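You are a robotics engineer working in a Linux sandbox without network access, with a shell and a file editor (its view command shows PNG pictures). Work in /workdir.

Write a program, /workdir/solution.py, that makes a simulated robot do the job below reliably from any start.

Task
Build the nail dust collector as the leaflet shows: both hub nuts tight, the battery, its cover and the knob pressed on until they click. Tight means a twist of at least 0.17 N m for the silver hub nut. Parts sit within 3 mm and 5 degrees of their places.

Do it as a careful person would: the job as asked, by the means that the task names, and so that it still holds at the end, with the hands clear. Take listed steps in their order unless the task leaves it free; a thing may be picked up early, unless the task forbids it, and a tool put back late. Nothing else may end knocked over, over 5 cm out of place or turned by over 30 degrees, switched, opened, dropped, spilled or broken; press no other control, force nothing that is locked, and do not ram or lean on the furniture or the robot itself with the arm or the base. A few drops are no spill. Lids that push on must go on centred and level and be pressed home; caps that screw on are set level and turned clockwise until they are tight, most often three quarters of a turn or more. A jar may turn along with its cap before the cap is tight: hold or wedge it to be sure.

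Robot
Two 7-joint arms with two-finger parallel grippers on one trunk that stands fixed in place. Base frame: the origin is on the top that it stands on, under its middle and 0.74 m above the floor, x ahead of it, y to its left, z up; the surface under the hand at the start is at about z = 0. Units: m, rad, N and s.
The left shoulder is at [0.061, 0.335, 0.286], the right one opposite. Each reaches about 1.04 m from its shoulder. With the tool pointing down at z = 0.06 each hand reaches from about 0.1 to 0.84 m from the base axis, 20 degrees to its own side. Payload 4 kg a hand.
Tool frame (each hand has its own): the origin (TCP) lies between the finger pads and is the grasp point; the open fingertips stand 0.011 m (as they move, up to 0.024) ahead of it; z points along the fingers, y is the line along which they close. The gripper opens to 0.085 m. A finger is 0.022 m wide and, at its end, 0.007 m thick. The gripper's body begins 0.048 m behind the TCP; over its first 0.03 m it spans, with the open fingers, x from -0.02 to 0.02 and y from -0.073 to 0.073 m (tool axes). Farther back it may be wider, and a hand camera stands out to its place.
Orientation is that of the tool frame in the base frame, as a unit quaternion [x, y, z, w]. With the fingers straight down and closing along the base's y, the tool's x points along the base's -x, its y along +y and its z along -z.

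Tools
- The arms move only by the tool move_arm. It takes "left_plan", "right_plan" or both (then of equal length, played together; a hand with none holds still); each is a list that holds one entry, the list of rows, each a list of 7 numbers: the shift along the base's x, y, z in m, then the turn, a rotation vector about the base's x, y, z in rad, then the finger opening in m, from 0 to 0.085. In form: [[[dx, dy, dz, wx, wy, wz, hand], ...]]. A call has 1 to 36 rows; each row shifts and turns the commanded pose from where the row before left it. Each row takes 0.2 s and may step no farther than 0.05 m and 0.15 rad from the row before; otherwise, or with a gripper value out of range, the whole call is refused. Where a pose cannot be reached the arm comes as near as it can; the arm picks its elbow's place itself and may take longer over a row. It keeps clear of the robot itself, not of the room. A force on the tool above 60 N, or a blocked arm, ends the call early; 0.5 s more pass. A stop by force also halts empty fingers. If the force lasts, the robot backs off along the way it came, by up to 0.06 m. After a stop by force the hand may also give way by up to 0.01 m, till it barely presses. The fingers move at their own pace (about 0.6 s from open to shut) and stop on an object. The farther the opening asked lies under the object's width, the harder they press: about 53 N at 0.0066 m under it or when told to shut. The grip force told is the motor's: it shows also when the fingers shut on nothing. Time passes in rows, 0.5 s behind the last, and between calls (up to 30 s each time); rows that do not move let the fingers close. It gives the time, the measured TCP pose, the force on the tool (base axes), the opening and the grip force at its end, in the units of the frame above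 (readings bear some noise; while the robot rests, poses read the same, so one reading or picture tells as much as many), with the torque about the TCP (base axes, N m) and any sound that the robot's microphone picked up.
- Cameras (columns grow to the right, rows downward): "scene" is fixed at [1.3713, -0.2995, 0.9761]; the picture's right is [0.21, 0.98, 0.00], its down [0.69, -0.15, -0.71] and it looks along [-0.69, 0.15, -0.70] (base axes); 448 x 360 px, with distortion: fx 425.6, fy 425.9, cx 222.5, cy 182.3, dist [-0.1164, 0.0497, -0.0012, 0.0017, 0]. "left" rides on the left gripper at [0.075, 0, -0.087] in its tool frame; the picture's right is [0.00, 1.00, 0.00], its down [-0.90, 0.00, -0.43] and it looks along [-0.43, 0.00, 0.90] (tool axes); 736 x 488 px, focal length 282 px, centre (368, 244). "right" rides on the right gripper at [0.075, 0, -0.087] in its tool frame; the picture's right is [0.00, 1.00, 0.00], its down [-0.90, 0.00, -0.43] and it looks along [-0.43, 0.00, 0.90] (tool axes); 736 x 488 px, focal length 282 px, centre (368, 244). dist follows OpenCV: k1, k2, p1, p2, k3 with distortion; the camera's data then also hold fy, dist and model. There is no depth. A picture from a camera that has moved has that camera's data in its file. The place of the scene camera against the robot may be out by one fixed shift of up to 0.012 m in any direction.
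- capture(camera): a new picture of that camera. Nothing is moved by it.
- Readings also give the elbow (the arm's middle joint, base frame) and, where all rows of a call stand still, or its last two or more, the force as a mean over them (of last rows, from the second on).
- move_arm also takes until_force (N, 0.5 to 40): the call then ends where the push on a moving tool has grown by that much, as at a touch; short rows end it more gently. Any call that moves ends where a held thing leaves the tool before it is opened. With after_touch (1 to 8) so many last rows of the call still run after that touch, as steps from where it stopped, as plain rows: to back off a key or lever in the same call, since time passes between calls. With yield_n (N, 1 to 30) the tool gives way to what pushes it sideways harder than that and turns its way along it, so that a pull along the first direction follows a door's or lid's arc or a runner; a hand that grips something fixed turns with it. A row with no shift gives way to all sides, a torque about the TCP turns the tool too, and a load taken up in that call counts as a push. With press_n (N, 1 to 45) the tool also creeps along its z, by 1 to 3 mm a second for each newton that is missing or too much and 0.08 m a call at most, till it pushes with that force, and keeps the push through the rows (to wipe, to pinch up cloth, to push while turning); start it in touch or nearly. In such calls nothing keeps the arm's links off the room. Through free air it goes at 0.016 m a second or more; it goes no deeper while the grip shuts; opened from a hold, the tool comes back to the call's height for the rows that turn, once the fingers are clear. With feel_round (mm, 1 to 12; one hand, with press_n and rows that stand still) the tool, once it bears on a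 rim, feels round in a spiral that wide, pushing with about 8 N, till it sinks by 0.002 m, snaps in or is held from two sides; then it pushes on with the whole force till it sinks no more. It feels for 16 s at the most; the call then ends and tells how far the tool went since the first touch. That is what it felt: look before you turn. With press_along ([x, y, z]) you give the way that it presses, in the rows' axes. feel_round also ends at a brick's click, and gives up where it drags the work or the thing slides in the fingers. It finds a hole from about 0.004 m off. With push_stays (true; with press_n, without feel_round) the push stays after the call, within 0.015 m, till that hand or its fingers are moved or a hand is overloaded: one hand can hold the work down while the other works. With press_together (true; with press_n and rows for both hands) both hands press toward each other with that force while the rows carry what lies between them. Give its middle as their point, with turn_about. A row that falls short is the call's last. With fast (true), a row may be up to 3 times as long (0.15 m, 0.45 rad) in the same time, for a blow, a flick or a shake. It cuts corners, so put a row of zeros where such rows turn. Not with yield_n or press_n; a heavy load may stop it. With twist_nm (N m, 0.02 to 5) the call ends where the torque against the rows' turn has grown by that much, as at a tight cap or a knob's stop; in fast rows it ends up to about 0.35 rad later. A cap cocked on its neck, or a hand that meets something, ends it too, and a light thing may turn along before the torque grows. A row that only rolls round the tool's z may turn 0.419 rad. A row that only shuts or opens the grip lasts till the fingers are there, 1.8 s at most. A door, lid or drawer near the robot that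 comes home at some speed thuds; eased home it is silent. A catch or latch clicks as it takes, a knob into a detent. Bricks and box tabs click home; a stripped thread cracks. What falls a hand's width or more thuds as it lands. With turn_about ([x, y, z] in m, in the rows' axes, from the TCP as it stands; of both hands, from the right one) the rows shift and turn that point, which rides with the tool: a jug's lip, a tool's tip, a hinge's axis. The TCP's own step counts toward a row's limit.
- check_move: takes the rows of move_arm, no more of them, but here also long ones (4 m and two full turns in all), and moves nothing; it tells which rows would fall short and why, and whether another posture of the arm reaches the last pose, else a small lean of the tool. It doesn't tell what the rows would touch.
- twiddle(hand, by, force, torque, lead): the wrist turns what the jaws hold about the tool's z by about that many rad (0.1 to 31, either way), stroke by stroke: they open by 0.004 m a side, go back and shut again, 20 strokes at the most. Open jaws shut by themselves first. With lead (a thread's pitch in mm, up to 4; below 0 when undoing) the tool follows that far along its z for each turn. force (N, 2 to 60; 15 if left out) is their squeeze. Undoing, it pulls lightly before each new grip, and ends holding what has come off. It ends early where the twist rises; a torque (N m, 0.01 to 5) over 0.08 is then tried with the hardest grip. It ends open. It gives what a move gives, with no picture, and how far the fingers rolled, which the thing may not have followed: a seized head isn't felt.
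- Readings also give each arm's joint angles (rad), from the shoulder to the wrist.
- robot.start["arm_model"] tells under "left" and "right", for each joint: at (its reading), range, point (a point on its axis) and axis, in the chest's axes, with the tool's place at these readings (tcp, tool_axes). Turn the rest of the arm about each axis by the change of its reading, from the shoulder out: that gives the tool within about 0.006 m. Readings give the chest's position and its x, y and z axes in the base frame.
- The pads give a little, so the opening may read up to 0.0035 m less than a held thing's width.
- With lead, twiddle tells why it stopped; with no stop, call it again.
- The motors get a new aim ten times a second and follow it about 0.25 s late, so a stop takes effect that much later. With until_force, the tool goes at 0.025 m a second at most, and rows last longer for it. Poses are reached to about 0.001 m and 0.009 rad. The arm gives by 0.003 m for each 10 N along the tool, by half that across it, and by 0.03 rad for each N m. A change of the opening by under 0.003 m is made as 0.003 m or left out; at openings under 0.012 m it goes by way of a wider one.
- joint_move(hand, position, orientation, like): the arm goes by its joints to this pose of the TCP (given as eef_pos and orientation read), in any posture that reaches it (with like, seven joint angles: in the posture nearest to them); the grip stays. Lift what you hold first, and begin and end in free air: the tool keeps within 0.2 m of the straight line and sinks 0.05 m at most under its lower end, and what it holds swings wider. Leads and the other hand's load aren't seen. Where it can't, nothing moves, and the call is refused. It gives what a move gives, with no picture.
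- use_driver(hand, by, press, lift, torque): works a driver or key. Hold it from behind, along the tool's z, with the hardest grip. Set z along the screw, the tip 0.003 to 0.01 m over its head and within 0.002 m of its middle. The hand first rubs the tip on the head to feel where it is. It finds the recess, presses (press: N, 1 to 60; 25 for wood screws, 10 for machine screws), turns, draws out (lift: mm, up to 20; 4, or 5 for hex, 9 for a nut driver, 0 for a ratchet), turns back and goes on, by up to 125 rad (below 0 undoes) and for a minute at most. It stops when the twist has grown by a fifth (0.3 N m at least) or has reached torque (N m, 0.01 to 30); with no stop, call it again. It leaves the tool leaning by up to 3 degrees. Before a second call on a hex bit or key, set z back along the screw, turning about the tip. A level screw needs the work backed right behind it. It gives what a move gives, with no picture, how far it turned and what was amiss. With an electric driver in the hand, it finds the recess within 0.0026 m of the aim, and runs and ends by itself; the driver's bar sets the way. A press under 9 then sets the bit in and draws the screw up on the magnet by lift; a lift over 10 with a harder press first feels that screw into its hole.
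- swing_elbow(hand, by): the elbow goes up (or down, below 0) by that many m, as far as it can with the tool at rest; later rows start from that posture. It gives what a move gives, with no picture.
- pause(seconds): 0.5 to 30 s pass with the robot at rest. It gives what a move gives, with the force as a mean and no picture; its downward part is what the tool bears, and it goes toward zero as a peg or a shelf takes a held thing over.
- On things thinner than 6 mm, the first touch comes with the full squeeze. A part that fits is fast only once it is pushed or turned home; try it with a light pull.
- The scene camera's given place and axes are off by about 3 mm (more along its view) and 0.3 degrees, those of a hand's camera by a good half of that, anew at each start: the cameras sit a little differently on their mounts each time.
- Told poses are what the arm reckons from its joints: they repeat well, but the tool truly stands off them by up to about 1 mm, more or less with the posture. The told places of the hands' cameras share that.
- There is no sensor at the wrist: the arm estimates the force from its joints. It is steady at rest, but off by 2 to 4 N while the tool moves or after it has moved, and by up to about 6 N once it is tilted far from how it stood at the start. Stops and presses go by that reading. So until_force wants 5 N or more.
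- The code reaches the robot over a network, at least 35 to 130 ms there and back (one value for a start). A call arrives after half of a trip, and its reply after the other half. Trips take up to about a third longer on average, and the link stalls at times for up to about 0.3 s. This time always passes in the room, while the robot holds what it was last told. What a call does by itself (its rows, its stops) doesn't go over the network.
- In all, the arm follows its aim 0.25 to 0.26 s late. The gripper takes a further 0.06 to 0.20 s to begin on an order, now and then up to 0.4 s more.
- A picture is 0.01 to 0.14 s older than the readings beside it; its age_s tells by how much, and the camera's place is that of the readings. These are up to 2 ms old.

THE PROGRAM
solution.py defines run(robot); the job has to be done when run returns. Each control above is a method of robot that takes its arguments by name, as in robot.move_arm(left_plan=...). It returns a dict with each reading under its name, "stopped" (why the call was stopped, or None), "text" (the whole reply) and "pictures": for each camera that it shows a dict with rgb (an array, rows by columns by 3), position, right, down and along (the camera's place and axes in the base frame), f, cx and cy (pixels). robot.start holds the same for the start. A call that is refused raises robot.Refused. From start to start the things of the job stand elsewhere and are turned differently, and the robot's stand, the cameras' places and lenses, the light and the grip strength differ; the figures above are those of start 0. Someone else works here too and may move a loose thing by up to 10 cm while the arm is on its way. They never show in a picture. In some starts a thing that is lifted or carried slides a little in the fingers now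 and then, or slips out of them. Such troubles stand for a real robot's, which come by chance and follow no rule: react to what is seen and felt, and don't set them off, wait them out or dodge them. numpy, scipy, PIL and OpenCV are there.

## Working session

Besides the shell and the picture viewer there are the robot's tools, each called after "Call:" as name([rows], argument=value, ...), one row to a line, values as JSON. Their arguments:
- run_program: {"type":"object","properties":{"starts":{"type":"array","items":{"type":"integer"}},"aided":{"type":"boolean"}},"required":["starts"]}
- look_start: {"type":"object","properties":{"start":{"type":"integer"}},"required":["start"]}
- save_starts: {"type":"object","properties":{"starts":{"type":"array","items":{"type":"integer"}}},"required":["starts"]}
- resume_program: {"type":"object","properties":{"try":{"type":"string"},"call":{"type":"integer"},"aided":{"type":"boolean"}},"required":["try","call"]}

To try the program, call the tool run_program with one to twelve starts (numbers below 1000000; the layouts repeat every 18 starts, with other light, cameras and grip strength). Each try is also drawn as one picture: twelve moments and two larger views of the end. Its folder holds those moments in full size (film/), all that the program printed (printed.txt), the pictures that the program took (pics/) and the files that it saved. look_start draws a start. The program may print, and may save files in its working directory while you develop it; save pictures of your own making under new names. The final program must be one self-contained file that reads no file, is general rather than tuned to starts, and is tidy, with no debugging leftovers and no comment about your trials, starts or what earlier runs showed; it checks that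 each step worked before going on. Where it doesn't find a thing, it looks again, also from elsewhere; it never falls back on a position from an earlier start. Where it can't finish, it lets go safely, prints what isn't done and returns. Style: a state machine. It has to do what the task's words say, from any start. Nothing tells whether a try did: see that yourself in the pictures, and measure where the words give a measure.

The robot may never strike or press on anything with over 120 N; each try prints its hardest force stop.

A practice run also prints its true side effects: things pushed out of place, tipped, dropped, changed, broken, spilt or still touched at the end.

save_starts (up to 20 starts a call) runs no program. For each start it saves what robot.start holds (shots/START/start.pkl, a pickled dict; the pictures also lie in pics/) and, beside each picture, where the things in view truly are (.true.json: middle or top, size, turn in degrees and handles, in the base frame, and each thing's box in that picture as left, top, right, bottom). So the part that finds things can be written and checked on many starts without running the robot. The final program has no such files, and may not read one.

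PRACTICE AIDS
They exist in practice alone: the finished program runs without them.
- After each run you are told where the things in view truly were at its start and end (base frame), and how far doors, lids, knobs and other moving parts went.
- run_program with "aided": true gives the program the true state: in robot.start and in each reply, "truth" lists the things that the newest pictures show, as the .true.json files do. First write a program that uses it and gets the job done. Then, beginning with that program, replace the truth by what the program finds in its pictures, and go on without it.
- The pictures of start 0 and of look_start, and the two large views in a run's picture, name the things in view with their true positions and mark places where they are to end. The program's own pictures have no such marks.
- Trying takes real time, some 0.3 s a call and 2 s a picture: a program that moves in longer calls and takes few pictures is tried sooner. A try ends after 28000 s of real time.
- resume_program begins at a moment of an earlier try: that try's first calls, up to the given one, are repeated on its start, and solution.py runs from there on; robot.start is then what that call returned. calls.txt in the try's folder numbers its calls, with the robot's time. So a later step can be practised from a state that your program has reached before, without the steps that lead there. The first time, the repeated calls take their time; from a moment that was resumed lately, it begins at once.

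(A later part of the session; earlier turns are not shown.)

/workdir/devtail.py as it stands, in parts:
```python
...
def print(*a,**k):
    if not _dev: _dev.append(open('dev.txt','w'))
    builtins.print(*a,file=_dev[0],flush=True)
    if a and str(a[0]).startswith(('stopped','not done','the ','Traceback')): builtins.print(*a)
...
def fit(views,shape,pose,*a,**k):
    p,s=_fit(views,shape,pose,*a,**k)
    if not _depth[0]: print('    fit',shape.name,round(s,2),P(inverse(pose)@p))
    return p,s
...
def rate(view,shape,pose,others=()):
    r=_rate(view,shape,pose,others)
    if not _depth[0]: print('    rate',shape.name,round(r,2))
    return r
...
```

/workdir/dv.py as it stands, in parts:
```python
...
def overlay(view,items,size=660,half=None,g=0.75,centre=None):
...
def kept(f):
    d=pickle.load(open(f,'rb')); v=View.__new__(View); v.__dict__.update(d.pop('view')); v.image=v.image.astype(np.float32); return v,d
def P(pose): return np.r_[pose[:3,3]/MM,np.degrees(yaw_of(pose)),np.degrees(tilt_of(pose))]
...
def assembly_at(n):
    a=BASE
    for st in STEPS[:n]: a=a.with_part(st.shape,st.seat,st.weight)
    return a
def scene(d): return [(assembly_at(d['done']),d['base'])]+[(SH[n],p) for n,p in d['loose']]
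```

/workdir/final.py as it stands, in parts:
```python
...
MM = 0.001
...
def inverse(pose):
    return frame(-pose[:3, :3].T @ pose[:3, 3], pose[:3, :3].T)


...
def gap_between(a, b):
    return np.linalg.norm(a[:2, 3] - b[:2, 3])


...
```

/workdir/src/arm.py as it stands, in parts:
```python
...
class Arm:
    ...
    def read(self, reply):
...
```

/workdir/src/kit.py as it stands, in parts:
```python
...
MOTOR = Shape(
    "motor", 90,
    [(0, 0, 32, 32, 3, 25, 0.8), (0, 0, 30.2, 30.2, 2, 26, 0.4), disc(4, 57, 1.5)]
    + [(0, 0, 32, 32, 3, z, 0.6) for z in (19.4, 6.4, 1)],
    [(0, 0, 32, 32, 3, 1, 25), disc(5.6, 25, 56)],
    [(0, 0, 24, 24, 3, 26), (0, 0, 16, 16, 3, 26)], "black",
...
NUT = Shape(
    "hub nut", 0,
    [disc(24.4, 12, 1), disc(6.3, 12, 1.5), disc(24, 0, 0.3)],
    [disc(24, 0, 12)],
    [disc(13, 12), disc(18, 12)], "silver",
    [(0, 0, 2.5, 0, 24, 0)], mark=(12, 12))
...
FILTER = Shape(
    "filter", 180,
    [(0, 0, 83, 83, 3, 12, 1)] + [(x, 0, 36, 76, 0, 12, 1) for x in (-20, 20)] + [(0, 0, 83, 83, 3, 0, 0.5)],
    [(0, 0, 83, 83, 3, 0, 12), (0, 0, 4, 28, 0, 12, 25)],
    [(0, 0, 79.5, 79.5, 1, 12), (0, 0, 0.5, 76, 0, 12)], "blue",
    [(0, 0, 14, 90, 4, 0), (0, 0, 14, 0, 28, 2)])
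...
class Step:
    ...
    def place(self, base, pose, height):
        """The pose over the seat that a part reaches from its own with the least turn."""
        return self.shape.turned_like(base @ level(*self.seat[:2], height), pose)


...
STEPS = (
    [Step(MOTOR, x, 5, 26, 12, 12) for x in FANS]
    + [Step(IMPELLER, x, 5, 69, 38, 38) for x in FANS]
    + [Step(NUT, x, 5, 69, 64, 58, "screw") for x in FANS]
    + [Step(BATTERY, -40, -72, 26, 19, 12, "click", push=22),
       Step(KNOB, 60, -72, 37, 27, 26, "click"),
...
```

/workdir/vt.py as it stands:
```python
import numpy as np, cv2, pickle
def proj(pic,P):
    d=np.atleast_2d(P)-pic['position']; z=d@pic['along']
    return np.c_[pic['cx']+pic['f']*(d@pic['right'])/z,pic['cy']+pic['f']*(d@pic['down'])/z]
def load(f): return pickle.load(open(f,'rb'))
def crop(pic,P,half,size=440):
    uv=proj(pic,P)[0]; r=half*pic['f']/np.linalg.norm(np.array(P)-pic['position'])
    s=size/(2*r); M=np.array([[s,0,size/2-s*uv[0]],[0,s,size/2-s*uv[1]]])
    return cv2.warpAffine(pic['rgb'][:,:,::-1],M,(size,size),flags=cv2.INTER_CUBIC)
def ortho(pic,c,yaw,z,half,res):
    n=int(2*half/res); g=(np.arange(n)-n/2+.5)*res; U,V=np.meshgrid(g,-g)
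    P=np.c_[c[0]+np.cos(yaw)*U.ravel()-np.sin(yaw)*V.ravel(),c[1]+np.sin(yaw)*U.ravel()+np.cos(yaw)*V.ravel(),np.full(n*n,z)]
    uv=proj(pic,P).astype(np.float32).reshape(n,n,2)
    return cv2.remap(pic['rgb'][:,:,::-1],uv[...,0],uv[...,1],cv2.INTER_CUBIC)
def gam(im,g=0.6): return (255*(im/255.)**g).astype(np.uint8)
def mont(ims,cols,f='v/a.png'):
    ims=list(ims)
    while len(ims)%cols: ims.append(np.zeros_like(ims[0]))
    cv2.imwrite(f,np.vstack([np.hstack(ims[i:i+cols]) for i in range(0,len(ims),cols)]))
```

```bash
cd /workdir && cat src/job.py
```

```text
# ---------------------------------------------------------------- the job

SAFE_HEIGHT = 0.40
LIKELY = 0.45
SURE = 0.58
PLAIN = 0.68
HOVER = 12 * MM
NUT_TORQUE = 0.3
VISITS = 16
ROUND_THE_BASE = [(-0.22, -0.06, 0), (0.0, -0.14, 0), (0.23, -0.06, 0)]
FARTHER_OUT = [(-0.36, -0.06, 0), (-0.16, -0.26, 0), (0.16, -0.26, 0), (0.38, -0.06, 0), (0.0, 0.0, 0)]


class Stuck(Exception):
    """The job can't go on."""


class Job:
    """A state machine: each state is a method that returns the next one.

    Things are pairs of a shape and its pose. A held part's pose is kept in the tool's frame.
    """

    def __init__(self, robot):
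        self.robot = robot
        self.arms = [Arm(robot, side) for side in ("left", "right")]
        self.first_views = [arm.view_of(robot.start) for arm in self.arms]
        self.arm = self.board = self.base = self.part = self.grasp = self.held = self.bias = self.last_seen = None
        self.assembly, self.loose = BASE, []
        self.done, self.visits = 0, Counter()

    def run(self, state):
        while state:
            self.visits[state.__name__] += 1
            try:
                if self.visits[state.__name__] > VISITS:
                    raise Stuck(f"too many tries to {state.__name__.replace('_', ' ')}")
                state = state()
            except (Stuck, self.robot.Refused) as trouble:
                return self.give_up(trouble)

    @property
    def step(self):
        return STEPS[self.done]

    def things(self, but=None):
        return [(self.assembly, self.base)] + [thing for thing in self.loose if thing is not but]

    def forget(self, part):
        self.loose = [thing for thing in self.loose if thing is not part]
        self.last_seen = part[1][:3, 3]

    # ------------------------------------------------------------ getting about

    def travel(self, goal):
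        """Go to a pose from above: empty over everything, loaded just over what lies on the way."""
        arm = self.arm
        if self.held is None:
            height = max(pose[2, 3] + shape.top for shape, pose in self.things()) + 0.045
        else:
            points = np.vstack([gripper_points(arm.width), apply(self.held, self.step.shape.footprint)])
            swept = np.vstack([apply(at_height(pose, 0), points) for pose in arm.way_to(goal, 0.015)])
            height = HOVER - min(headroom(swept, self.things()), swept[:, 2].min() - BOARD_TOP)
        if arm.tool[2, 3] < height - 2 * MM and not arm.move(at_height(arm.tool, height), 0.015):
            return
        arrived = arm.move(at_height(goal, max(height, goal[2, 3])), 0.04 if self.held is None else 0.025)
        if arrived and self.held is None and goal[2, 3] < height:
            arm.lower(goal, 8)

    def look_at(self, point, distance, rolls):
        """Views of a point from a distance, or from farther off where things stand in the way."""
        views = []
        for roll in rolls:
            for goal in (self.arm.vantage(point, distance + more, roll) for more in (0, 0.03, 0.06, 0.09)):
                if goal is not None and headroom(apply(goal, gripper_points(OPEN)), self.things()) > 0.015:
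                    self.travel(goal)
                    views.append(self.arm.look())
                    break
        return views

    def rise(self, arm):
        """Lift a hand over everything on the table, drawing it in where the arm is stretched."""
        arm.slide(max(0.0, 0.25 - arm.tool[2, 3]) * UP)
        outward = (arm.tool[:3, 3] - arm.shoulder) * (1, 1, 0)
        outward *= np.clip(np.linalg.norm(outward), 0.3, 0.5) / np.linalg.norm(outward)
        arm.move(frame(arm.shoulder * (1, 1, 0) + outward + SAFE_HEIGHT * UP, arm.tool[:3, :3]))

    # ------------------------------------------------------------ finding the base and the parts

    def sweep(self):
        yield self.first_views
        for arm in self.arms:
            self.rise(arm)
        for reach, side in ((0.45, 0.15), (0.6, 0.3), (0.3, 0.35)):
            for arm in self.arms:
                arm.take_posture(arm.upright((reach, -side * arm.sense, SAFE_HEIGHT)))
            yield [arm.look() for arm in self.arms]

    def find_base(self):
        for views in self.sweep():
            found = [entry for view in views for entry in detect([view], BASE, BOARD_TOP, 0.45)]
            rating, self.base = max(found, key=lambda entry: entry[0], default=(0, None))
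            if rating > LIKELY:
                return self.take_position
        raise Stuck("the base is nowhere to be seen")

    def take_position(self):
        """The arm nearer to the base does the work; the other one keeps out of its way."""
        self.first_views = []
        self.arm, idle = sorted(self.arms, key=lambda arm: np.linalg.norm(self.base[:3, 3] - arm.shoulder))
        for arm in (idle, self.arm):
            self.rise(arm)
        idle.take_posture(idle.upright((0.33, -0.5 * idle.sense, SAFE_HEIGHT)))
        self.arm.take_posture(self.arm.upright(self.base[:3, 3] * (1, 1, 0) + 0.33 * UP))
        return self.calibrate

    def calibrate(self):
        """Look at the base from all round, which gives both its pose and the camera's place on the hand."""
        views = [self.arm.look()]
        found = detect(views, BASE, BOARD_TOP, 0.2)
        if not found:
            return self.find_base
        self.base = found[0][1]
        for distance, roll in ((0.22, 1.7), (0.16, 0.6), (0.22, -0.6), (0.16, -1.7)):
            views += self.look_at(apply(self.base, BASE.top * UP), distance, [roll])
        turns = [fit(views, BASE, self.base @ level(0, 0, 0, k * np.pi / 2), reach=10) for k in range(4)]
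        self.base, _ = fit(views, BASE, max(turns, key=lambda entry: entry[1])[0], reach=10,
                           mount_slack=[0.4 * MM] * 3 + [0.04 * DEG] * 3)
        ratings = confirm(views, BASE, self.base, ())
        if len(ratings) < 3 or min(ratings) < LIKELY or np.mean(ratings) < SURE:
            return self.find_base
        self.arm.mount, self.board = views[0].mount, self.base
        return self.survey

    def track_base(self, view, load):
        """Follow the base, which may creep or be moved; tells whether it was seen."""
        pose, support = fit([view], self.assembly, self.base, others=self.loose + [load], reach=4)
        if support < SURE:
            support, pose = next(iter(detect([view], self.assembly, BOARD_TOP, 0.2)), (0, None))
        if support >= SURE:
            self.base = pose
        return support >= SURE

    def missing(self):
        return Counter(step.shape for step in STEPS[self.done:]) - Counter(shape for shape, _ in self.loose)

    def recheck(self, views):
        """Drop the parts that the views show to be gone from their places; tells whether all are there."""
        gone = [part for part in self.loose if max(confirm(views, *part, self.things(but=part)), default=1) < 0.4]
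        for part in gone:
            self.forget(part)
        return not gone

    def is_wanted(self, shape, pose):
        """The leaflet stands behind the board, and its drawings look much like the parts."""
        behind = (inverse(self.board) @ pose)[1, 3] > 0.16
        return shape in self.missing() and not behind and not overlaps(shape, pose, self.things())

    def take_stock(self, views):
        """Add the missing parts that the views show, the large ones first since they hide the small.

        What isn't plain to see gets a close look, and so do strays, which may have come to rest anywhere.
        """
        strays, doubts = len(self.missing()) < 4, []
        for shape in sorted(self.missing(), key=lambda shape: -shape.radius * shape.top):
            found = [entry for floor in (FLOORS if strays else [BOARD_TOP])
                     for entry in detect(views, shape, floor, 0.2, self.things())]
            for rating, pose in sorted(found, key=lambda entry: -entry[0]):
                if rating > PLAIN and not strays and self.is_wanted(shape, pose):
                    self.loose.append((shape, pose))
                else:
                    doubts.append((rating, shape, pose))
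        examined = []
        for _, shape, pose in sorted(doubts, key=lambda entry: -entry[0]):
            again = any(shape is other and gap_between(pose, place) < 10 * MM for other, place in examined)
            if self.is_wanted(shape, pose) and not again and len(examined) < 5:
                examined.append((shape, pose))
                close = self.look_at(apply(pose, shape.height * UP), 0.2, (1.3, 0, -1.3))
                rating, pose = pin_down(close, shape, pose, self.things())
                if rating > SURE and self.is_wanted(shape, pose):
                    self.loose.append((shape, pose))

    def survey(self):
        """Look for the missing parts: where one was last seen, then round the base, then farther out."""
        self.arm.opening = OPEN
        rounds = [apply(self.board, ROUND_THE_BASE), apply(self.board, FARTHER_OUT)]
        if self.last_seen is not None:
            rounds.insert(0, [self.last_seen * (1, 1, 0)])
        roll = 0.5 + 0.3 * (self.visits["survey"] % 3)
        for points in rounds:
            views = [view for point in points for view in self.look_at(point, 0.29, (roll, -roll))]
            self.recheck(views)
            self.take_stock(views)
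            if not self.missing():
                break
        if all(shape is not self.step.shape for shape, _ in self.loose):
            raise Stuck(f"the {self.step.shape.name} is nowhere to be seen")
        return self.approach

    # ------------------------------------------------------------ fetching a part

    def plan(self, part):
        (shape, pose), others = part, self.things(but=part)
        return (plan_grasp(self.arm, shape, pose, [self.step.place(self.base, pose, self.step.stop)], others)
                or plan_grasp(self.arm, shape, pose, free_places(self.arm, shape, self.board, others), others, True))

    def hover(self, pose):
        return pose @ self.grasp.tool @ frame(-0.06 * UP)

    def approach(self):
        """Hover over the next part and see exactly where it lies."""
        arm, shape = self.arm, self.step.shape
        plans = [(part, self.plan(part)) for part in self.loose if part[0] is shape]
        plans = [(part, grasp) for part, grasp in plans if grasp]
        if not plans:
            if shape in self.missing():
                return self.survey
            raise Stuck(f"there is no way to grasp the {shape.name}")
        part, self.grasp = min(plans, key=lambda plan: plan[1].cost + 5 * gap_between(plan[0][1], self.base))
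        arm.opening = self.grasp.ajar
        self.travel(self.hover(part[1]))
        view = arm.look()
        self.forget(part)
        pose = fit([view], *part, others=self.things(), reach=6)[0]
        rating = rate(view, shape, pose, self.things())
        for rival, place in detect([view], shape, BOARD_TOP, 0.12, self.things())[:1]:
            if rival > max(rating, LIKELY):
                self.last_seen = place[:3, 3]
                return self.survey
        if rating < LIKELY:
            return self.survey
        self.part = (shape, pose)
        self.loose.append(self.part)
        if not self.recheck([view]):
            return self.survey
        return self.pick if is_near(pose, part[1], 5 * MM, 5 * DEG) else self.approach

    def pick(self):
        """Grip the part, and see how it sits in the fingers while it still rests on the board."""
        arm, (shape, pose) = self.arm, self.part
        goal = pose @ self.grasp.tool
        arm.move(self.hover(pose))
        if arm.lower(goal, 8) < 2.5 * MM:
            arm.settle(goal, 0.8 * MM)
            arm.grip(self.grasp.width - 7 * MM)
            view, others = arm.look(), self.things(but=self.part)
            resting, support = fit([view], shape, pose, others=others, reach=4)
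            if self.is_holding() and support > LIKELY and gap_between(resting, pose) < 4 * MM:
                self.forget(self.part)
                self.held = inverse(view.tool) @ resting
                self.bias = inverse(fit_held(view, shape, self.held)[0]) @ self.held
                return self.set_down if self.grasp.makeshift else self.carry
            arm.grip(self.grasp.ajar)
        arm.move(self.hover(pose), 0.02)
        return self.approach

    def is_holding(self):
        return abs(self.arm.width - self.grasp.width) < 2.5 * MM

    def track_held(self, view):
        """Follow the part in the fingers; tells whether it was seen there."""
        held, support = find_held(view, self.step.shape, self.held @ inverse(self.bias))
        if support > LIKELY:
            self.held = held @ self.bias
        return support > LIKELY

    def tool_at(self, height):
        """The tool's pose that holds the part level over its seat."""
        return self.step.place(self.base, self.arm.tool @ self.held, height) @ inverse(self.held)

    def carry(self):
        self.travel(self.tool_at(self.step.entry + HOVER))
        return self.align if self.is_holding() else self.recover

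    def recover(self):
        """The part has left the fingers; over its seat it may have dropped right in."""
        print(f"the {self.step.shape.name} slipped out")
        over_seat = gap_between(self.tool_at(0), self.arm.tool) < 15 * MM
        self.last_seen, self.held = self.arm.tool[:3, 3], None
        self.arm.slide(0.05 * UP)
        return self.inspect if over_seat else self.survey

    def set_down(self):
        """Stand the part on a free place of the board."""
        arm = self.arm
        places = free_places(arm, self.step.shape, self.board, self.things()) or [self.part[1]]
        goal = min((place @ inverse(self.held) for place in places),
                   key=lambda goal: strain(arm, goal, self.grasp.ajar, self.things()))
        self.travel(shifted(goal, HOVER * UP))
        if not self.is_holding():
            return self.recover
        arm.lower(goal, 8, 0.003, beyond=2 * MM)
        self.last_seen = arm.tool[:3, 3]
        self.let_go()
        return self.survey

    def let_go(self):
        self.held = None
        self.arm.grip(self.grasp.ajar)
        self.arm.slide(0.04 * UP)

    # ------------------------------------------------------------ fitting a part

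    def align(self):
        """See the part and its seat in one picture, and bring the one over the other."""
        arm = self.arm
        view = arm.look()
        if not self.is_holding():
            return self.recover
        if not self.track_held(view):
            return self.set_down
        if not self.track_base(view, (self.step.shape, view.tool @ self.held)):
            arm.move(at_height(arm.tool, min(arm.tool[2, 3] + 0.05, 0.25)))
            return self.align
        goal = self.tool_at(self.step.entry + HOVER)
        if gap_between(goal, arm.tool) > 10 * MM:
            return self.carry
        if is_near(goal, arm.tool, 8 * MM, 2 * DEG):
            return self.insert
        arm.move(at_height(goal, max(goal[2, 3], arm.tool[2, 3])), 0.01)
        arm.lower(goal, 8)
        return self.align

    def insert(self):
        arm, step = self.arm, self.step
        arm.settle(self.tool_at(step.entry + 2.5 * MM), 0.35 * MM)
        goal = at_height(arm.tool, self.tool_at(step.stop)[2, 3])
        engaged = min(5 * MM, 0.55 * (step.entry - step.stop))
        short = arm.lower(goal, step.push, 0.002, beyond=0 if step.finish == "sink" else 6 * MM)
        if short > engaged and self.visits["insert"] > 1 and self.is_holding():
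            arm.play([STILL] * 5, press_n=10, feel_round=min(self.visits["insert"], 4), press_along=[0, 0, -1])
            short = arm.lower(goal, step.push, 0.002)
        if not self.is_holding():
            return self.recover
        if short > engaged:
            arm.move(at_height(arm.tool, self.tool_at(step.entry + HOVER)[2, 3]), 0.01)
            return self.align if self.visits["insert"] % 3 else self.set_down
        self.let_go()
        return self.inspect

    def is_seated(self, view):
        step = self.step
        self.track_base(view, (step.shape, step.place(self.base, self.part[1], step.stop)))
        for height in (step.stop, step.seat[2]):
            seat = step.place(self.base, self.part[1], height)
            pose = fit([view], step.shape, seat, others=self.things(), reach=3)[0]
            if rate(view, step.shape, pose, self.things()) > LIKELY and is_near(pose, seat, 3 * MM, 5 * DEG):
                return True
        return False

    def inspect(self):
        """See that the part has gone onto its seat, if need be from several sides."""
        step, self.arm.opening = self.step, OPEN
        top = apply(self.base, step.seat + step.shape.height * UP)
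        if any(self.is_seated(view) for roll in (0, 1.3, -1.3) for view in self.look_at(top, 0.19, [roll])):
            return {"screw": self.screw, "click": self.press, "sink": self.press, None: self.tick_off}[step.finish]
        self.last_seen = top
        return self.survey

    def over_seat(self, height, gap=0.0):
        """Bring the fingertips to a gap above a height over the seat; gives the pose without the gap."""
        arm = self.arm
        goal = arm.upright(apply(self.base, np.r_[self.step.seat[:2], height + fingertip_lead(arm.opening)]))
        arm.move(at_height(goal, max(arm.tool[2, 3], goal[2, 3] + gap)), 0.01)
        arm.lower(shifted(goal, gap * UP), 8)
        arm.settle(at_height(goal, arm.tool[2, 3]), 0.7 * MM)
        return goal

    def touch_top(self):
        """Feel with the shut fingertips how far the part stands above its home."""
        step = self.step
        self.arm.grip(0)
        goal = self.over_seat(step.seat[2] + step.shape.top, step.stop - step.seat[2] + 5 * MM)
        return self.arm.lower(goal, 6, 0.002, beyond=5 * MM)

    def press(self):
        """Push harder bit by bit, giving way sideways so that the base stays put, until the part clicks."""
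        arm, clicks = self.arm, self.step.finish == "click"
        if self.touch_top() < -3.5 * MM:
            return self.inspect
        for _ in range(20):
            if (clicks and "snap" in arm.sounds) or arm.force[2] > (52 if clicks else 12):
                break
            arm.play([np.r_[0.12 * MM * arm.force[:2], -2 * MM, 0, 0, 0], STILL, STILL])
        arm.slide((0.35 * MM * max(arm.force[2], 0) + 8 * MM) * UP, 0.01)
        home = self.touch_top() < 3 * MM
        arm.slide(0.03 * UP)
        if home and (not clicks or "snap" in arm.sounds):
            return self.tick_off
        if self.visits["press"] >= 4:
            raise Stuck(f"the {self.step.shape.name} doesn't go home")
        return self.inspect

    def turn_nut(self, by):
        """Take the nut afresh and turn it; tells how far it went and whether it came up tight."""
        arm = self.arm
        arm.grip(self.grasp.ajar)
        self.over_seat(self.step.seat[2] + 2.5 * MM)
        reply = arm.read(self.robot.twiddle(hand=arm.side, by=by, force=15, torque=NUT_TORQUE, lead=int(np.sign(by))))
        return abs(reply["fingers rolled"]), "torque asked for" in str(reply["stopped"])

    def screw(self):
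        """Run the nut down. It is tight when it resists the torque again at once, and stands at its home."""
        rolled, tight = self.turn_nut(13.0)
        if not tight or rolled > 0.45:
            return self.screw
        self.arm.slide(0.02 * UP)
        home = self.touch_top() < 2.5 * MM
        self.arm.slide(0.02 * UP)
        if home:
            return self.tick_off
        self.turn_nut(-13.0)
        return self.screw

    def tick_off(self):
        step = self.step
        print(f"step {self.done + 1}: {step.shape.name} fitted")
        self.assembly = self.assembly.with_part(step.shape, step.seat, step.weight)
        self.done, self.visits, self.arm.sounds = self.done + 1, Counter(), ""
        return self.approach if self.done < len(STEPS) else self.withdraw

    # ------------------------------------------------------------ ending

    def withdraw(self):
        self.rise(self.arm)
        print("the dust collector is built")

    def give_up(self, trouble):
        print(f"stopped: {trouble}")
        print("not done:", ", ".join(step.shape.name for step in STEPS[self.done:]))
        if self.arm is None:
            return
        try:
            if self.held is not None:
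                self.set_down()
            self.rise(self.arm)
        except self.robot.Refused as refusal:
            print(f"the hand couldn't be drawn back: {refusal}")


def run(robot):
    job = Job(robot)
    job.run(job.find_base)
```

```bash
cd /workdir && cat devtail.py && cat dv.py && cat t6.py && cat rep.sh && cat ed.py
```

```text
# ================================================================ development tail
import pickle, time, os, traceback
np.set_printoptions(precision=2, suppress=True, linewidth=170)
SHAPES = {s.name: s for s in [BASE] + [st.shape for st in STEPS]}
def P(pose): return np.r_[pose[:3,3]/MM, np.degrees(yaw_of(pose)), np.degrees(tilt_of(pose))]
import builtins
_dev=[]
def print(*a,**k):
    if not _dev: _dev.append(open('dev.txt','w'))
    builtins.print(*a,file=_dev[0],flush=True)
    if a and str(a[0]).startswith(('stopped','not done','the ','Traceback')): builtins.print(*a)
class Spy:
    def __init__(s, r, n=0): s.r=r; s.start=r.start; s.n=n; s.Refused=r.Refused; s.log=open('log.txt','w'); s.idle='none'; s.t=0
    def __getattr__(s, k):
        f=getattr(s.r,k)
        def g(**kw):
            s.n+=1
            s.log.write(f"--- {s.n} {k} { {a:(b if 'plan' not in a else (len(b[0]),np.round(np.sum(b[0],0)[:6],4).tolist(),round(b[0][-1][6],4))) for a,b in kw.items()} }\n")
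            r=f(**kw); s.last=r; s.t=r.get('time_s',s.t)
            s.log.write('\n'.join(l for l in r['text'].split('\n') if not l.startswith((s.idle,'chest')) and 'elbow' not in l and 'allow' not in l)+'\n'); s.log.flush()
            for l in r['text'].split('\n'):
                if not l.startswith(('left','right','chest','time_s','taken','strokes','stops so far')) and 'changed by as much as was asked' not in l: print('      !',s.n,l[:170])
            return r
        return g
_depth=[0]
def _quiet(f):
    def g(*a,**k):
        _depth[0]+=1
        try: return f(*a,**k)
        finally: _depth[0]-=1
    return g
_fit,_detect,_look,_lower=fit,_quiet(detect),Arm.look,Arm.lower
def fit(views,shape,pose,*a,**k):
    p,s=_fit(views,shape,pose,*a,**k)
    if not _depth[0]: print('    fit',shape.name,round(s,2),P(inverse(pose)@p))
    return p,s
_find_held=_quiet(find_held)
def find_held(view,shape,last):
    h,s=_find_held(view,shape,last); d=h@inverse(last); print('    held',round(s,2),'slid',(apply(d,PADS[:3,3])-PADS[:3,3])/MM,np.degrees(rotvec_of(d[:3,:3]))); return h,s
_pin=_quiet(pin_down)
def pin_down(views,shape,rough,others):
    r,p=_pin(views,shape,rough,others); print('    pin',shape.name,len(views),round(r,2),P(rough),P(p)); return r,p
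_rate=rate
def rate(view,shape,pose,others=()):
    r=_rate(view,shape,pose,others)
    if not _depth[0]: print('    rate',shape.name,round(r,2))
    return r
_confirm=_quiet(confirm)
def confirm(views,shape,pose,others):
    r=_confirm(views,shape,pose,others)
    if not _depth[0] and r and min(r)<.6: print('    confirm',shape.name,np.array(r),P(pose))
    return r
def detect(views,shape,floor,*a,**k):
    t=time.time(); F=_detect(views,shape,floor,*a,**k)
    print('    detect',shape.name,floor,round(time.time()-t,1),'s',[(round(float(r),2),*np.round(P(p)[[0,1,3]]).astype(int).tolist()) for r,p in F[:4]]); return F
def look(self):
    v=_look(self); n=self.robot.n; print('    look',n)
    d=dict(v.__dict__); d['image']=v.image.astype(np.uint8)
    j=JOB[0]; pickle.dump(dict(view=d,state=STATE[0],done=j.done,base=j.base,held=j.held,bias=j.bias,part=j.part and (j.part[0].name,j.part[1]),loose=[(s.name,p) for s,p in j.loose],truth=self.robot.last.get('truth')),open(f'v{n:04d}.pkl','wb'))
    return v
def lower(self,goal,*a,**k):
    r=_lower(self,goal,*a,**k); print('    lower',round(r/MM,1),self.force,(self.tool[:2,3]-goal[:2,3])/MM); return r
Arm.look,Arm.lower=look,lower
JOB,STATE=[None],[None]
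def _save(j,name):
    d={k:v for k,v in j.__dict__.items() if k not in ('robot','arms','arm','assembly','loose','part','grasp','first_views')}
    d.update(arms=[{a:b for a,b in arm.__dict__.items() if a!='robot'} for arm in j.arms],arm=j.arm and j.arms.index(j.arm),loose=[(s.name,p) for s,p in j.loose],part=j.part and (j.part[0].name,j.part[1]),grasp=j.grasp and j.grasp.__dict__,state=name,n=j.robot.n)
    pickle.dump(d,open(f's{j.robot.n:04d}.pkl','wb'))
def _load(robot,f):
    d=pickle.load(open(f,'rb')); j=Job.__new__(Job); j.__dict__.update(d); j.robot=Spy(robot,d['n']); j.first_views=[]; j.arms=[]
    for a in d['arms']:
        arm=Arm.__new__(Arm); arm.__dict__.update(a); arm.robot=j.robot; j.arms.append(arm)
    j.arm=j.arms[d['arm']]; j.loose=[(SHAPES[n],p) for n,p in d['loose']]; j.assembly=BASE
    for st in STEPS[:j.done]: j.assembly=j.assembly.with_part(st.shape,st.seat,st.weight)
    if d['part']: j.part=next((t for t in j.loose if np.array_equal(t[1],d['part'][1])),(SHAPES[d['part'][0]],d['part'][1]))
    if d['grasp']: j.grasp=Grasp.__new__(Grasp); j.grasp.__dict__.update(d['grasp'])
    return j,getattr(j,d['state'])
RESUME,UNTIL=None,99
def run(robot):
    T0=time.time()
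    if RESUME: job,state=_load(robot,RESUME); job.visits[state.__name__]-=1
    else: job=Job(Spy(robot)); state=job.find_base
    JOB[0]=job
    def wrapped(state):
        def g():
            STATE[0]=state.__name__
            if job.arm: job.robot.idle='left' if job.arm.side=='right' else 'right'
            print(f'== {job.done} {state.__name__} call {job.robot.n} t {job.robot.t} real {time.time()-T0:.0f}',flush=True); _save(job,state.__name__)
            if job.done>=UNTIL: return None
            n=state(); return n and wrapped(n)
        g.__name__=state.__name__; return g
    try: job.run(wrapped(state))
    except Exception: print(traceback.format_exc())
    builtins.print('done',job.done,'real',round(time.time()-T0))
import pickle,glob,json
from vt import mont,gam
exec(open('src/geom.py').read()); exec(open('src/kit.py').read()); exec(open('src/vision.py').read()); exec(open('src/search.py').read())
np.set_printoptions(precision=2,suppress=True,linewidth=160)
_a=np.radians(25.48)
MOUNT0=frame([0.075,0,-0.0875],np.array([[0,1,0],[-np.cos(_a),0,-np.sin(_a)],[-np.sin(_a),0,np.cos(_a)]]).T)
def oldview(f,off=(-1.35e-3,-.3e-3,.25e-3),mount=MOUNT0):
    d=pickle.load(open(f,'rb')); p=d['pic']
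    Rc=Rotation.from_matrix(np.array([p['right'],p['down'],p['along']]).T).as_matrix()
    return View(p,frame(p['position']-off,Rc)@inverse(MOUNT0),mount,d['last']['right_gripper_width'])
def overlay(view,items,size=660,half=None,g=0.75,centre=None):
    pts=[]
    for shape,pose,*o in items:
        s=EdgeSearch(view,shape,pose,o[0] if o else (),3)
        if len(s.points): pts.append(s.pixels)
    allp=np.vstack(pts) if pts else np.array([[0,0],[736,488.]])
    ref=pts[0] if pts else allp
    lo,hi=ref.min(0),ref.max(0); c=(lo+hi)/2; r=(hi-lo).max()/2+12
    if half: r=half
    if centre is not None: c=np.array(centre,float)
    k=size/2/r; M=np.array([[k,0,size/2-k*c[0]],[0,k,size/2-k*c[1]]])
    im=gam(cv2.warpAffine(np.clip(view.image[:,:,::-1],0,255).astype(np.uint8),M,(size,size),flags=cv2.INTER_CUBIC),g)
    for p in allp@M[:,:2].T+M[:,2]: cv2.circle(im,(int(round(p[0]*16)),int(round(p[1]*16))),17,(0,0,255),-1,cv2.LINE_AA,4)
    return im
def orthov(view,pose,z,half,size=660,g=0.75,grid=5):
    res=2*half/size; a=(np.arange(size)-size/2+.5)*res; U,V=np.meshgrid(a,-a)
    uv=view.project(apply(pose,np.c_[U.ravel(),V.ravel(),np.full(size*size,z)]))[0].reshape(size,size,2)
    im=gam(np.clip(view.sample(uv)[:,:,::-1],0,255).astype(np.uint8),g)
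    for m in np.arange(-200,200,grid):
        x=int(round(size/2+m*MM/res-.5))
        if 0<=x<size:
            L=10 if m%(2*grid)==0 else 5
            cv2.line(im,(x,0),(x,L),(0,0,255)); cv2.line(im,(0,x),(L,x),(0,0,255))
            if L==10: cv2.putText(im,str(m),(x-8,22),0,.33,(0,0,255)); cv2.putText(im,str(-m),(12,x+3),0,.33,(0,0,255))
    return im
def newview(f,mount=MOUNT0,h='right'):
    d=pickle.load(open(f,'rb')); l=d['last']
    return View(d['pic'],frame(l[h+'_eef_pos'],Rotation.from_quat(l[h+'_orientation']).as_matrix()),mount,l[h+'_gripper_width'])
class S_: pass
def mk(outl,blocks,h,sp=2):
    s=S_(); P=[rounded_outline(*np.array(o[:6],float)*MM,sp*MM) for o in outl]
    s.points=np.vstack([p[0] for p in P]); s.tangents=np.vstack([p[1] for p in P]); s.weights=np.ones(len(s.points))
    s.ids=np.concatenate([np.full(len(p[0]),i) for i,p in enumerate(P)])
    s.blocks=np.array(blocks,float).reshape(-1,7)*MM; s.height=h*MM; s.outl=outl; return s
def refine(views,poses,shape,free,spread=0.6):
    """per outline: solve cx,cy,w,d,z"""
    out=[]
    S=[EdgeSearch(v,shape,p,(),3) for v,p in zip(views,poses)]
    for j,o in enumerate(shape.outl):
        A=[];b=[];W=[]
        for s,p in zip(S,poses):
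            if not len(s.points): continue
            miss,w,slope,local=s.match(p,spread); m=shape.ids[s.index]==j
            own=(slope@(s.view.camera[:3,:3].T@p[:3,:3]))[m]*MM; q=s.points[m]/MM-(o[0],o[1],0)
            if o[2]==o[3]==2*o[4]:
                A.append(np.c_[own[:,:2],(own[:,:2]*q[:,:2]).sum(1)/o[2],0*q[:,0],own[:,2]])
            else: A.append(np.c_[own[:,:2],own[:,0]*np.sign(q[:,0])/2,own[:,1]*np.sign(q[:,1])/2,own[:,2]])
            b.append(miss[m]);W.append(w[m])
        A=np.vstack(A);b=np.concatenate(b);W=np.concatenate(W)
        f=np.array([c in free[j] for c in 'xywdz']); A=A*f
        d=np.linalg.solve(A.T@(A*W[:,None])+np.eye(5),A.T@(W*b))
        n=list(o); circ=o[2]==o[3]==2*o[4]
        n[0]+=d[0];n[1]+=d[1];n[2]+=d[2];n[3]+=d[3];n[5]+=d[4]
        if circ: n[3]=n[2];n[4]=n[2]/2
        out.append((tuple(n),W.mean() if len(W) else 0,len(W)))
    return out
NAMES={'dust collector base':BASE,'fan motor':MOTOR,'fan impeller':IMPELLER,'silver hub nut':NUT,'orange battery pack':BATTERY,'speed knob':KNOB,'battery cover':COVER,'fan shroud':SHROUD,'pleated dust filter':FILTER,'steel grille':GRILLE,'wrist rest':REST}
def startview(s,h):
    d=pickle.load(open(f'shots/{s}/start.pkl','rb'))
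    return View(d['pictures'][h],frame(d[h+'_eef_pos'],Rotation.from_quat(d[h+'_orientation']).as_matrix()),MOUNT0,0.085)
def truth(s):
    T={}
    for c in ('scene','left','right'):
        for t in json.load(open(f'shots/{s}/pics/000_{c}.true.json'))['things']:
            if t['name'] in NAMES: T[t['name'],tuple(t['centre'])]=(NAMES[t['name']],level(*t['centre'][:2],.008,t['yaw']*DEG))
    return list(T.values())
exec(open('src/arm.py').read()); exec(open('src/plan.py').read())
def kept(f):
    d=pickle.load(open(f,'rb')); v=View.__new__(View); v.__dict__.update(d.pop('view')); v.image=v.image.astype(np.float32); return v,d
def P(pose): return np.r_[pose[:3,3]/MM,np.degrees(yaw_of(pose)),np.degrees(tilt_of(pose))]
def zoom(view,point,half,size=440,g=0.7):
    c=view.project(np.array([point]))[0][0]; k=size/2/half
    M=np.array([[k,0,size/2-k*c[0]],[0,k,size/2-k*c[1]]])
    return gam(cv2.warpAffine(np.clip(view.image[:,:,::-1],0,255).astype(np.uint8),M,(size,size),flags=cv2.INTER_CUBIC),g)
SH={s.name:s for s in NAMES.values()}
def assembly_at(n):
    a=BASE
    for st in STEPS[:n]: a=a.with_part(st.shape,st.seat,st.weight)
    return a
def scene(d): return [(assembly_at(d['done']),d['base'])]+[(SH[n],p) for n,p in d['loose']]
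exec(open('dv.py').read())
import collections,time
# inspection: positives (inspect views) and negatives (seat still empty in earlier inspect views)
R=collections.defaultdict(list)
for run in sorted(glob.glob('runs/01[34]_start*')):
    for f in sorted(glob.glob(run+'/v*.pkl')):
        v,d=kept(f)
        if d['state']!='inspect': continue
        for k in (0,1):
            n=d['done']+k
            if n>13: continue
            st=STEPS[n]; T=[(assembly_at(n),d['base'])]+scene(d)[1:]; best=(0,0)
            for h in (st.stop,st.seat[2]):
                seat=st.place(d['base'],d['base'],h); p=fit([v],st.shape,seat,others=T,reach=3)[0]
                best=max(best,(rate(v,st.shape,p,T),gap_between(p,seat)/MM))
            R[st.shape.name,k].append(best)
for (n,k),l in sorted(R.items()):
    A=np.array(l); print(n,'empty' if k else 'seated',len(l),np.percentile(A[:,0],[0,10,50,100]),'' if k else np.sort(A[:,1])[-3:])
# planning for the tilted parts
class A(Arm):
    def __init__(s,side): s.shoulder=np.array([.061,.335*side,.286])
for run,side,sh,xy in (('014_start6',1,MOTOR,(.228,.291)),('014_start7',-1,IMPELLER,(.288,.163)),('014_start9',-1,IMPELLER,(.193,.199))):
    V=[kept(f) for f in sorted(glob.glob(f'runs/{run}/v*.pkl'))]; d=V[-1][1]
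    V=sorted((v for v,_ in V if sight(v,sh,level(*xy,.008))>.9),key=lambda v:np.linalg.norm(v.camera[:3,3]-[*xy,.02]))[:6]
    r,p=pin_down(V,sh,level(*xy,.004,30*DEG),()); T=scene(d); st=STEPS[d['done']]; arm=A(side); t=time.time()
    F=free_places(arm,sh,d['base'],T); print(run,P(p),'free',len(F),P(F[0]),time.time()-t)
    for g in (plan_grasp(arm,sh,p,[st.place(d['base'],p,st.stop)],T),plan_grasp(arm,sh,p,F,T,True)):
        if g: t_=p@g.tool; print('   ',g.cost,np.degrees(heading_and_lean(g.tool)[1]),'world',np.degrees(heading_and_lean(t_)[1]),'roll',arm.roll(t_),'w',np.linalg.norm(arm.wrist(t_)),'strain',strain(arm,t_,g.ajar,T),time.time()-t)
        else: print('    none')
#!/bin/bash
# rep.sh NNN : unusual things in the tries of a run
for d in runs/$1_start*; do echo "## $d $(tail -1 $d/printed.txt)"
grep -E "^== " $d/dev.txt | awk '{k=$2; a[k]=a[k]" "$3} END{for(i=0;i<15;i++) {s=a[i]; t=s; sub(/^ find_base take_position calibrate survey/,"",t); if (t !~ /^ approach pick carry align( align)? insert( press| screw screw screw screw)? inspect$/ && t!=" withdraw" && t!="") print "  ",i,s}}'
awk '/^== /{st=$2" "$3" "$5} /!/ && !/stops so far|rolled|torque asked|heard: snap$/{print "   ["st"]",$0} /held/ && /slid/{g=$0; gsub(/[\[\]]/," ",g); split(g,f," "); m=0; for(i=4;i<=9;i++){x=f[i]<0?-f[i]:f[i]; if(x>m)m=x}; if(m>1.2||f[2]<0.6) print "   ["st"]",$0} /fit /{g=$0; sub(/^ *fit [a-z ]+/,"",g); gsub(/[\[\]]/," ",g); split(g,f," "); if(f[1]<0.55||f[2]^2+f[3]^2>6.2) print "   ["st"]",$0}' $d/dev.txt | sed 's/  */ /g' | cut -c1-150
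done
def sub(f,*pairs):
    s=open(f).read()
    for a,b in pairs:
        assert s.count(a)==1,(f,a,s.count(a))
        s=s.replace(a,b)
    open(f,'w').write(s)
def between(f,a,b,new):
    s=open(f).read(); assert s.count(a)==1,(f,a,s.count(a)); i=s.index(a); j=s.index(b,i+1) if b else len(s)
    open(f,'w').write(s[:i]+new+s[j:])
```

```bash
cd /workdir && cat > t7.py <<'EOF'
exec(open('dv.py').read())
import collections,time
R=collections.defaultdict(list); ims=[]
for run in sorted(glob.glob('runs/01[34]_start*')):
    for f in sorted(glob.glob(run+'/v*.pkl')):
        v,d=kept(f)
        if d['state']!='inspect': continue
        for k in (0,1):
            n=d['done']+k
            if n>13: continue
            st=STEPS[n]; T=[(assembly_at(n),d['base'])]+scene(d)[1:]
            if st.shape not in (MOTOR,NUT,FILTER): continue
            best=(0,0,None)
            for h in (st.stop,st.seat[2]):
                seat=st.place(d['base'],d['base'],h); p=fit([v],st.shape,seat,others=T,reach=3)[0]
                best=max(best,(rate(v,st.shape,p,T),gap_between(p,seat)/MM,p),key=lambda e:e[0])
            if st.shape is MOTOR and k and best[0]>.3: print('motor empty',f,best[:2]); ims.append(overlay(v,[(st.shape,best[2],T)],440,120))
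            if st.shape is FILTER and not k and best[1]>2.5: print('filter',f,best[:2],P(inverse(seat)@best[2]),rate(v,st.shape,seat,T)); ims.append(overlay(v,[(st.shape,best[2],T)],440))
            if st.shape is NUT and not k and len(R['n'])<2: R['n'].append(1); print('nut',f,best[:2]); ims.append(overlay(v,[(st.shape,best[2],T)],440,50))
mont(ims[:9],3)
EOF
python t7.py; cat vt.py
```

```text
nut runs/013_start1/v0180.pkl (np.float64(0.9647717673046041), np.float64(0.16893096662578272))
nut runs/013_start1/v0232.pkl (np.float64(0.9659508324283891), np.float64(0.29105216969952974))
filter runs/013_start2/v0438.pkl (np.float64(0.8087998192014563), np.float64(3.4452223309951466)) [-0.59  3.39 -0.    0.41  0.  ] 0.4963801512302708
filter runs/013_start2/v0478.pkl (np.float64(0.8028484373405815), np.float64(3.45251130156964)) [-0.41  3.43 -0.   -0.28  0.  ] 0.6452267684066963
filter runs/014_start11/v0406.pkl (np.float64(0.841922680384171), np.float64(3.179740328954228)) [-0.53 -3.14 -0.   -0.14  0.  ] 0.5866147836649198
filter runs/014_start13/v0475.pkl (np.float64(0.680119082664312), np.float64(3.127238021893332)) [-0.96  2.98 -0.    0.01  0.  ] 0.267523922517817
motor empty runs/014_start14/v0068.pkl (np.float64(0.6133427170793416), np.float64(0.924358056452059))
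import numpy as np, cv2, pickle
def proj(pic,P):
    d=np.atleast_2d(P)-pic['position']; z=d@pic['along']
    return np.c_[pic['cx']+pic['f']*(d@pic['right'])/z,pic['cy']+pic['f']*(d@pic['down'])/z]
def load(f): return pickle.load(open(f,'rb'))
def crop(pic,P,half,size=440):
    uv=proj(pic,P)[0]; r=half*pic['f']/np.linalg.norm(np.array(P)-pic['position'])
    s=size/(2*r); M=np.array([[s,0,size/2-s*uv[0]],[0,s,size/2-s*uv[1]]])
    return cv2.warpAffine(pic['rgb'][:,:,::-1],M,(size,size),flags=cv2.INTER_CUBIC)
def ortho(pic,c,yaw,z,half,res):
    n=int(2*half/res); g=(np.arange(n)-n/2+.5)*res; U,V=np.meshgrid(g,-g)
    P=np.c_[c[0]+np.cos(yaw)*U.ravel()-np.sin(yaw)*V.ravel(),c[1]+np.sin(yaw)*U.ravel()+np.cos(yaw)*V.ravel(),np.full(n*n,z)]
    uv=proj(pic,P).astype(np.float32).reshape(n,n,2)
    return cv2.remap(pic['rgb'][:,:,::-1],uv[...,0],uv[...,1],cv2.INTER_CUBIC)
def gam(im,g=0.6): return (255*(im/255.)**g).astype(np.uint8)
def mont(ims,cols,f='v/a.png'):
    ims=list(ims)
    while len(ims)%cols: ims.append(np.zeros_like(ims[0]))
    cv2.imwrite(f,np.vstack([np.hstack(ims[i:i+cols]) for i in range(0,len(ims),cols)]))
```

View /workdir/v/a.png

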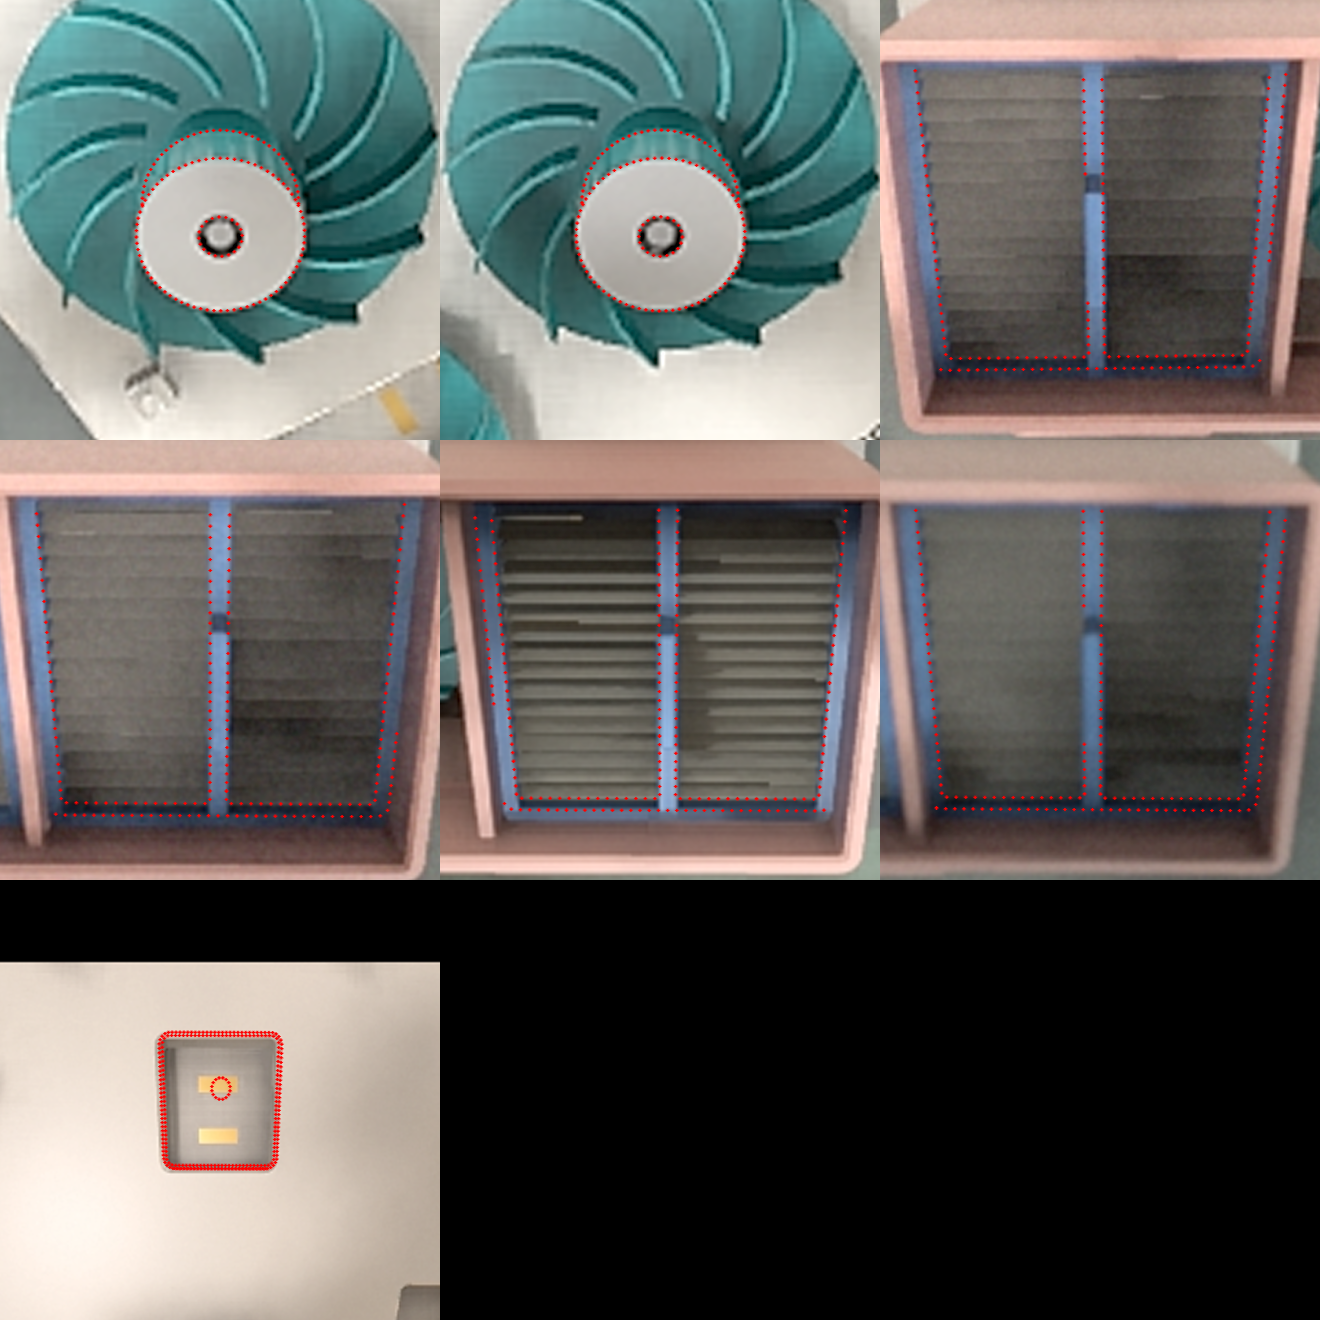

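```bash
cd /workdir && python t6.py
```

```text
battery seated 11 [0.78 0.79 0.82 0.87] [0.4  0.47 0.59]
battery empty 11 [0.   0.   0.04 0.06] 
battery cover seated 11 [0.72 0.75 0.8  0.83] [0.54 0.59 0.74]
battery cover empty 11 [0.08 0.09 0.17 0.2 ] 
filter seated 21 [0.68 0.8  0.91 0.95] [3.18 3.45 3.45]
filter empty 22 [0. 0. 0. 0.] 
grille seated 10 [0.74 0.78 0.82 0.89] [0.57 0.78 1.37]
grille empty 10 [0.   0.   0.01 0.06] 
hub nut seated 22 [0.36 0.37 0.38 0.97] [0.5 0.8 2.6]
hub nut empty 22 [0.   0.   0.02 0.13] 
impeller seated 24 [0.8  0.84 0.87 0.95] [0.98 1.   1.  ]
impeller empty 26 [0. 0. 0. 0.] 
knob seated 11 [0.81 0.85 0.9  0.92] [0.54 0.54 0.7 ]
knob empty 11 [0.   0.   0.   0.04] 
motor seated 27 [0.57 0.62 0.66 0.72] [0.56 0.59 0.6 ]
motor empty 14 [0.   0.09 0.13 0.61] 
shroud seated 11 [0.74 0.78 0.83 0.89] [0.58 0.62 0.68]
shroud empty 11 [0.04 0.04 0.05 0.14] 
wrist rest seated 9 [0.82 0.82 0.84 0.92] [1.13 1.36 1.58]
wrist rest empty 10 [0. 0. 0. 0.] 
014_start6 [235.82 292.36   6.61  28.85  17.55] free 8 [ 545.76  252.      8.02 -179.6     0.02] 0.23668813705444336
    none
    25.5 [  0. -44.   0.] world [ -6.58 -27.48  -0.  ] roll 0.2637683969436888 w 0.2964939289542762 strain 1.1097965705767898 0.37810754776000977
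014_start7 [289.23 163.03   6.28  30.68  10.21] free 8 [414.06  40.7    7.98 136.01   0.01] 0.23004531860351562
    0.0 [0. 0. 0.] world [  0.21 -10.2    0.  ] roll 1.1271505597039901 w 0.5755507388893208 strain 0.16305565000328526 0.38211774826049805
    20.0 [0. 0. 0.] world [  0.21 -10.2    0.  ] roll 1.1271505597039901 w 0.5755507388893208 strain 0.16305565000328526 0.3837606906890869
014_start9 [194.88 197.52   8.33  30.24  12.85] free 8 [310.28  79.37   7.98 136.07   0.01] 0.2217118740081787
    0.0 [0. 0. 0.] world [ -0.1  -12.85   0.  ] roll 0.923597652033834 w 0.594263085082021 strain 0.10314289061480739 0.35972046852111816
    20.0 [0. 0. 0.] world [ -0.1  -12.85   0.  ] roll 0.923597652033834 w 0.594263085082021 strain 0.10314289061480739 0.36114501953125
```

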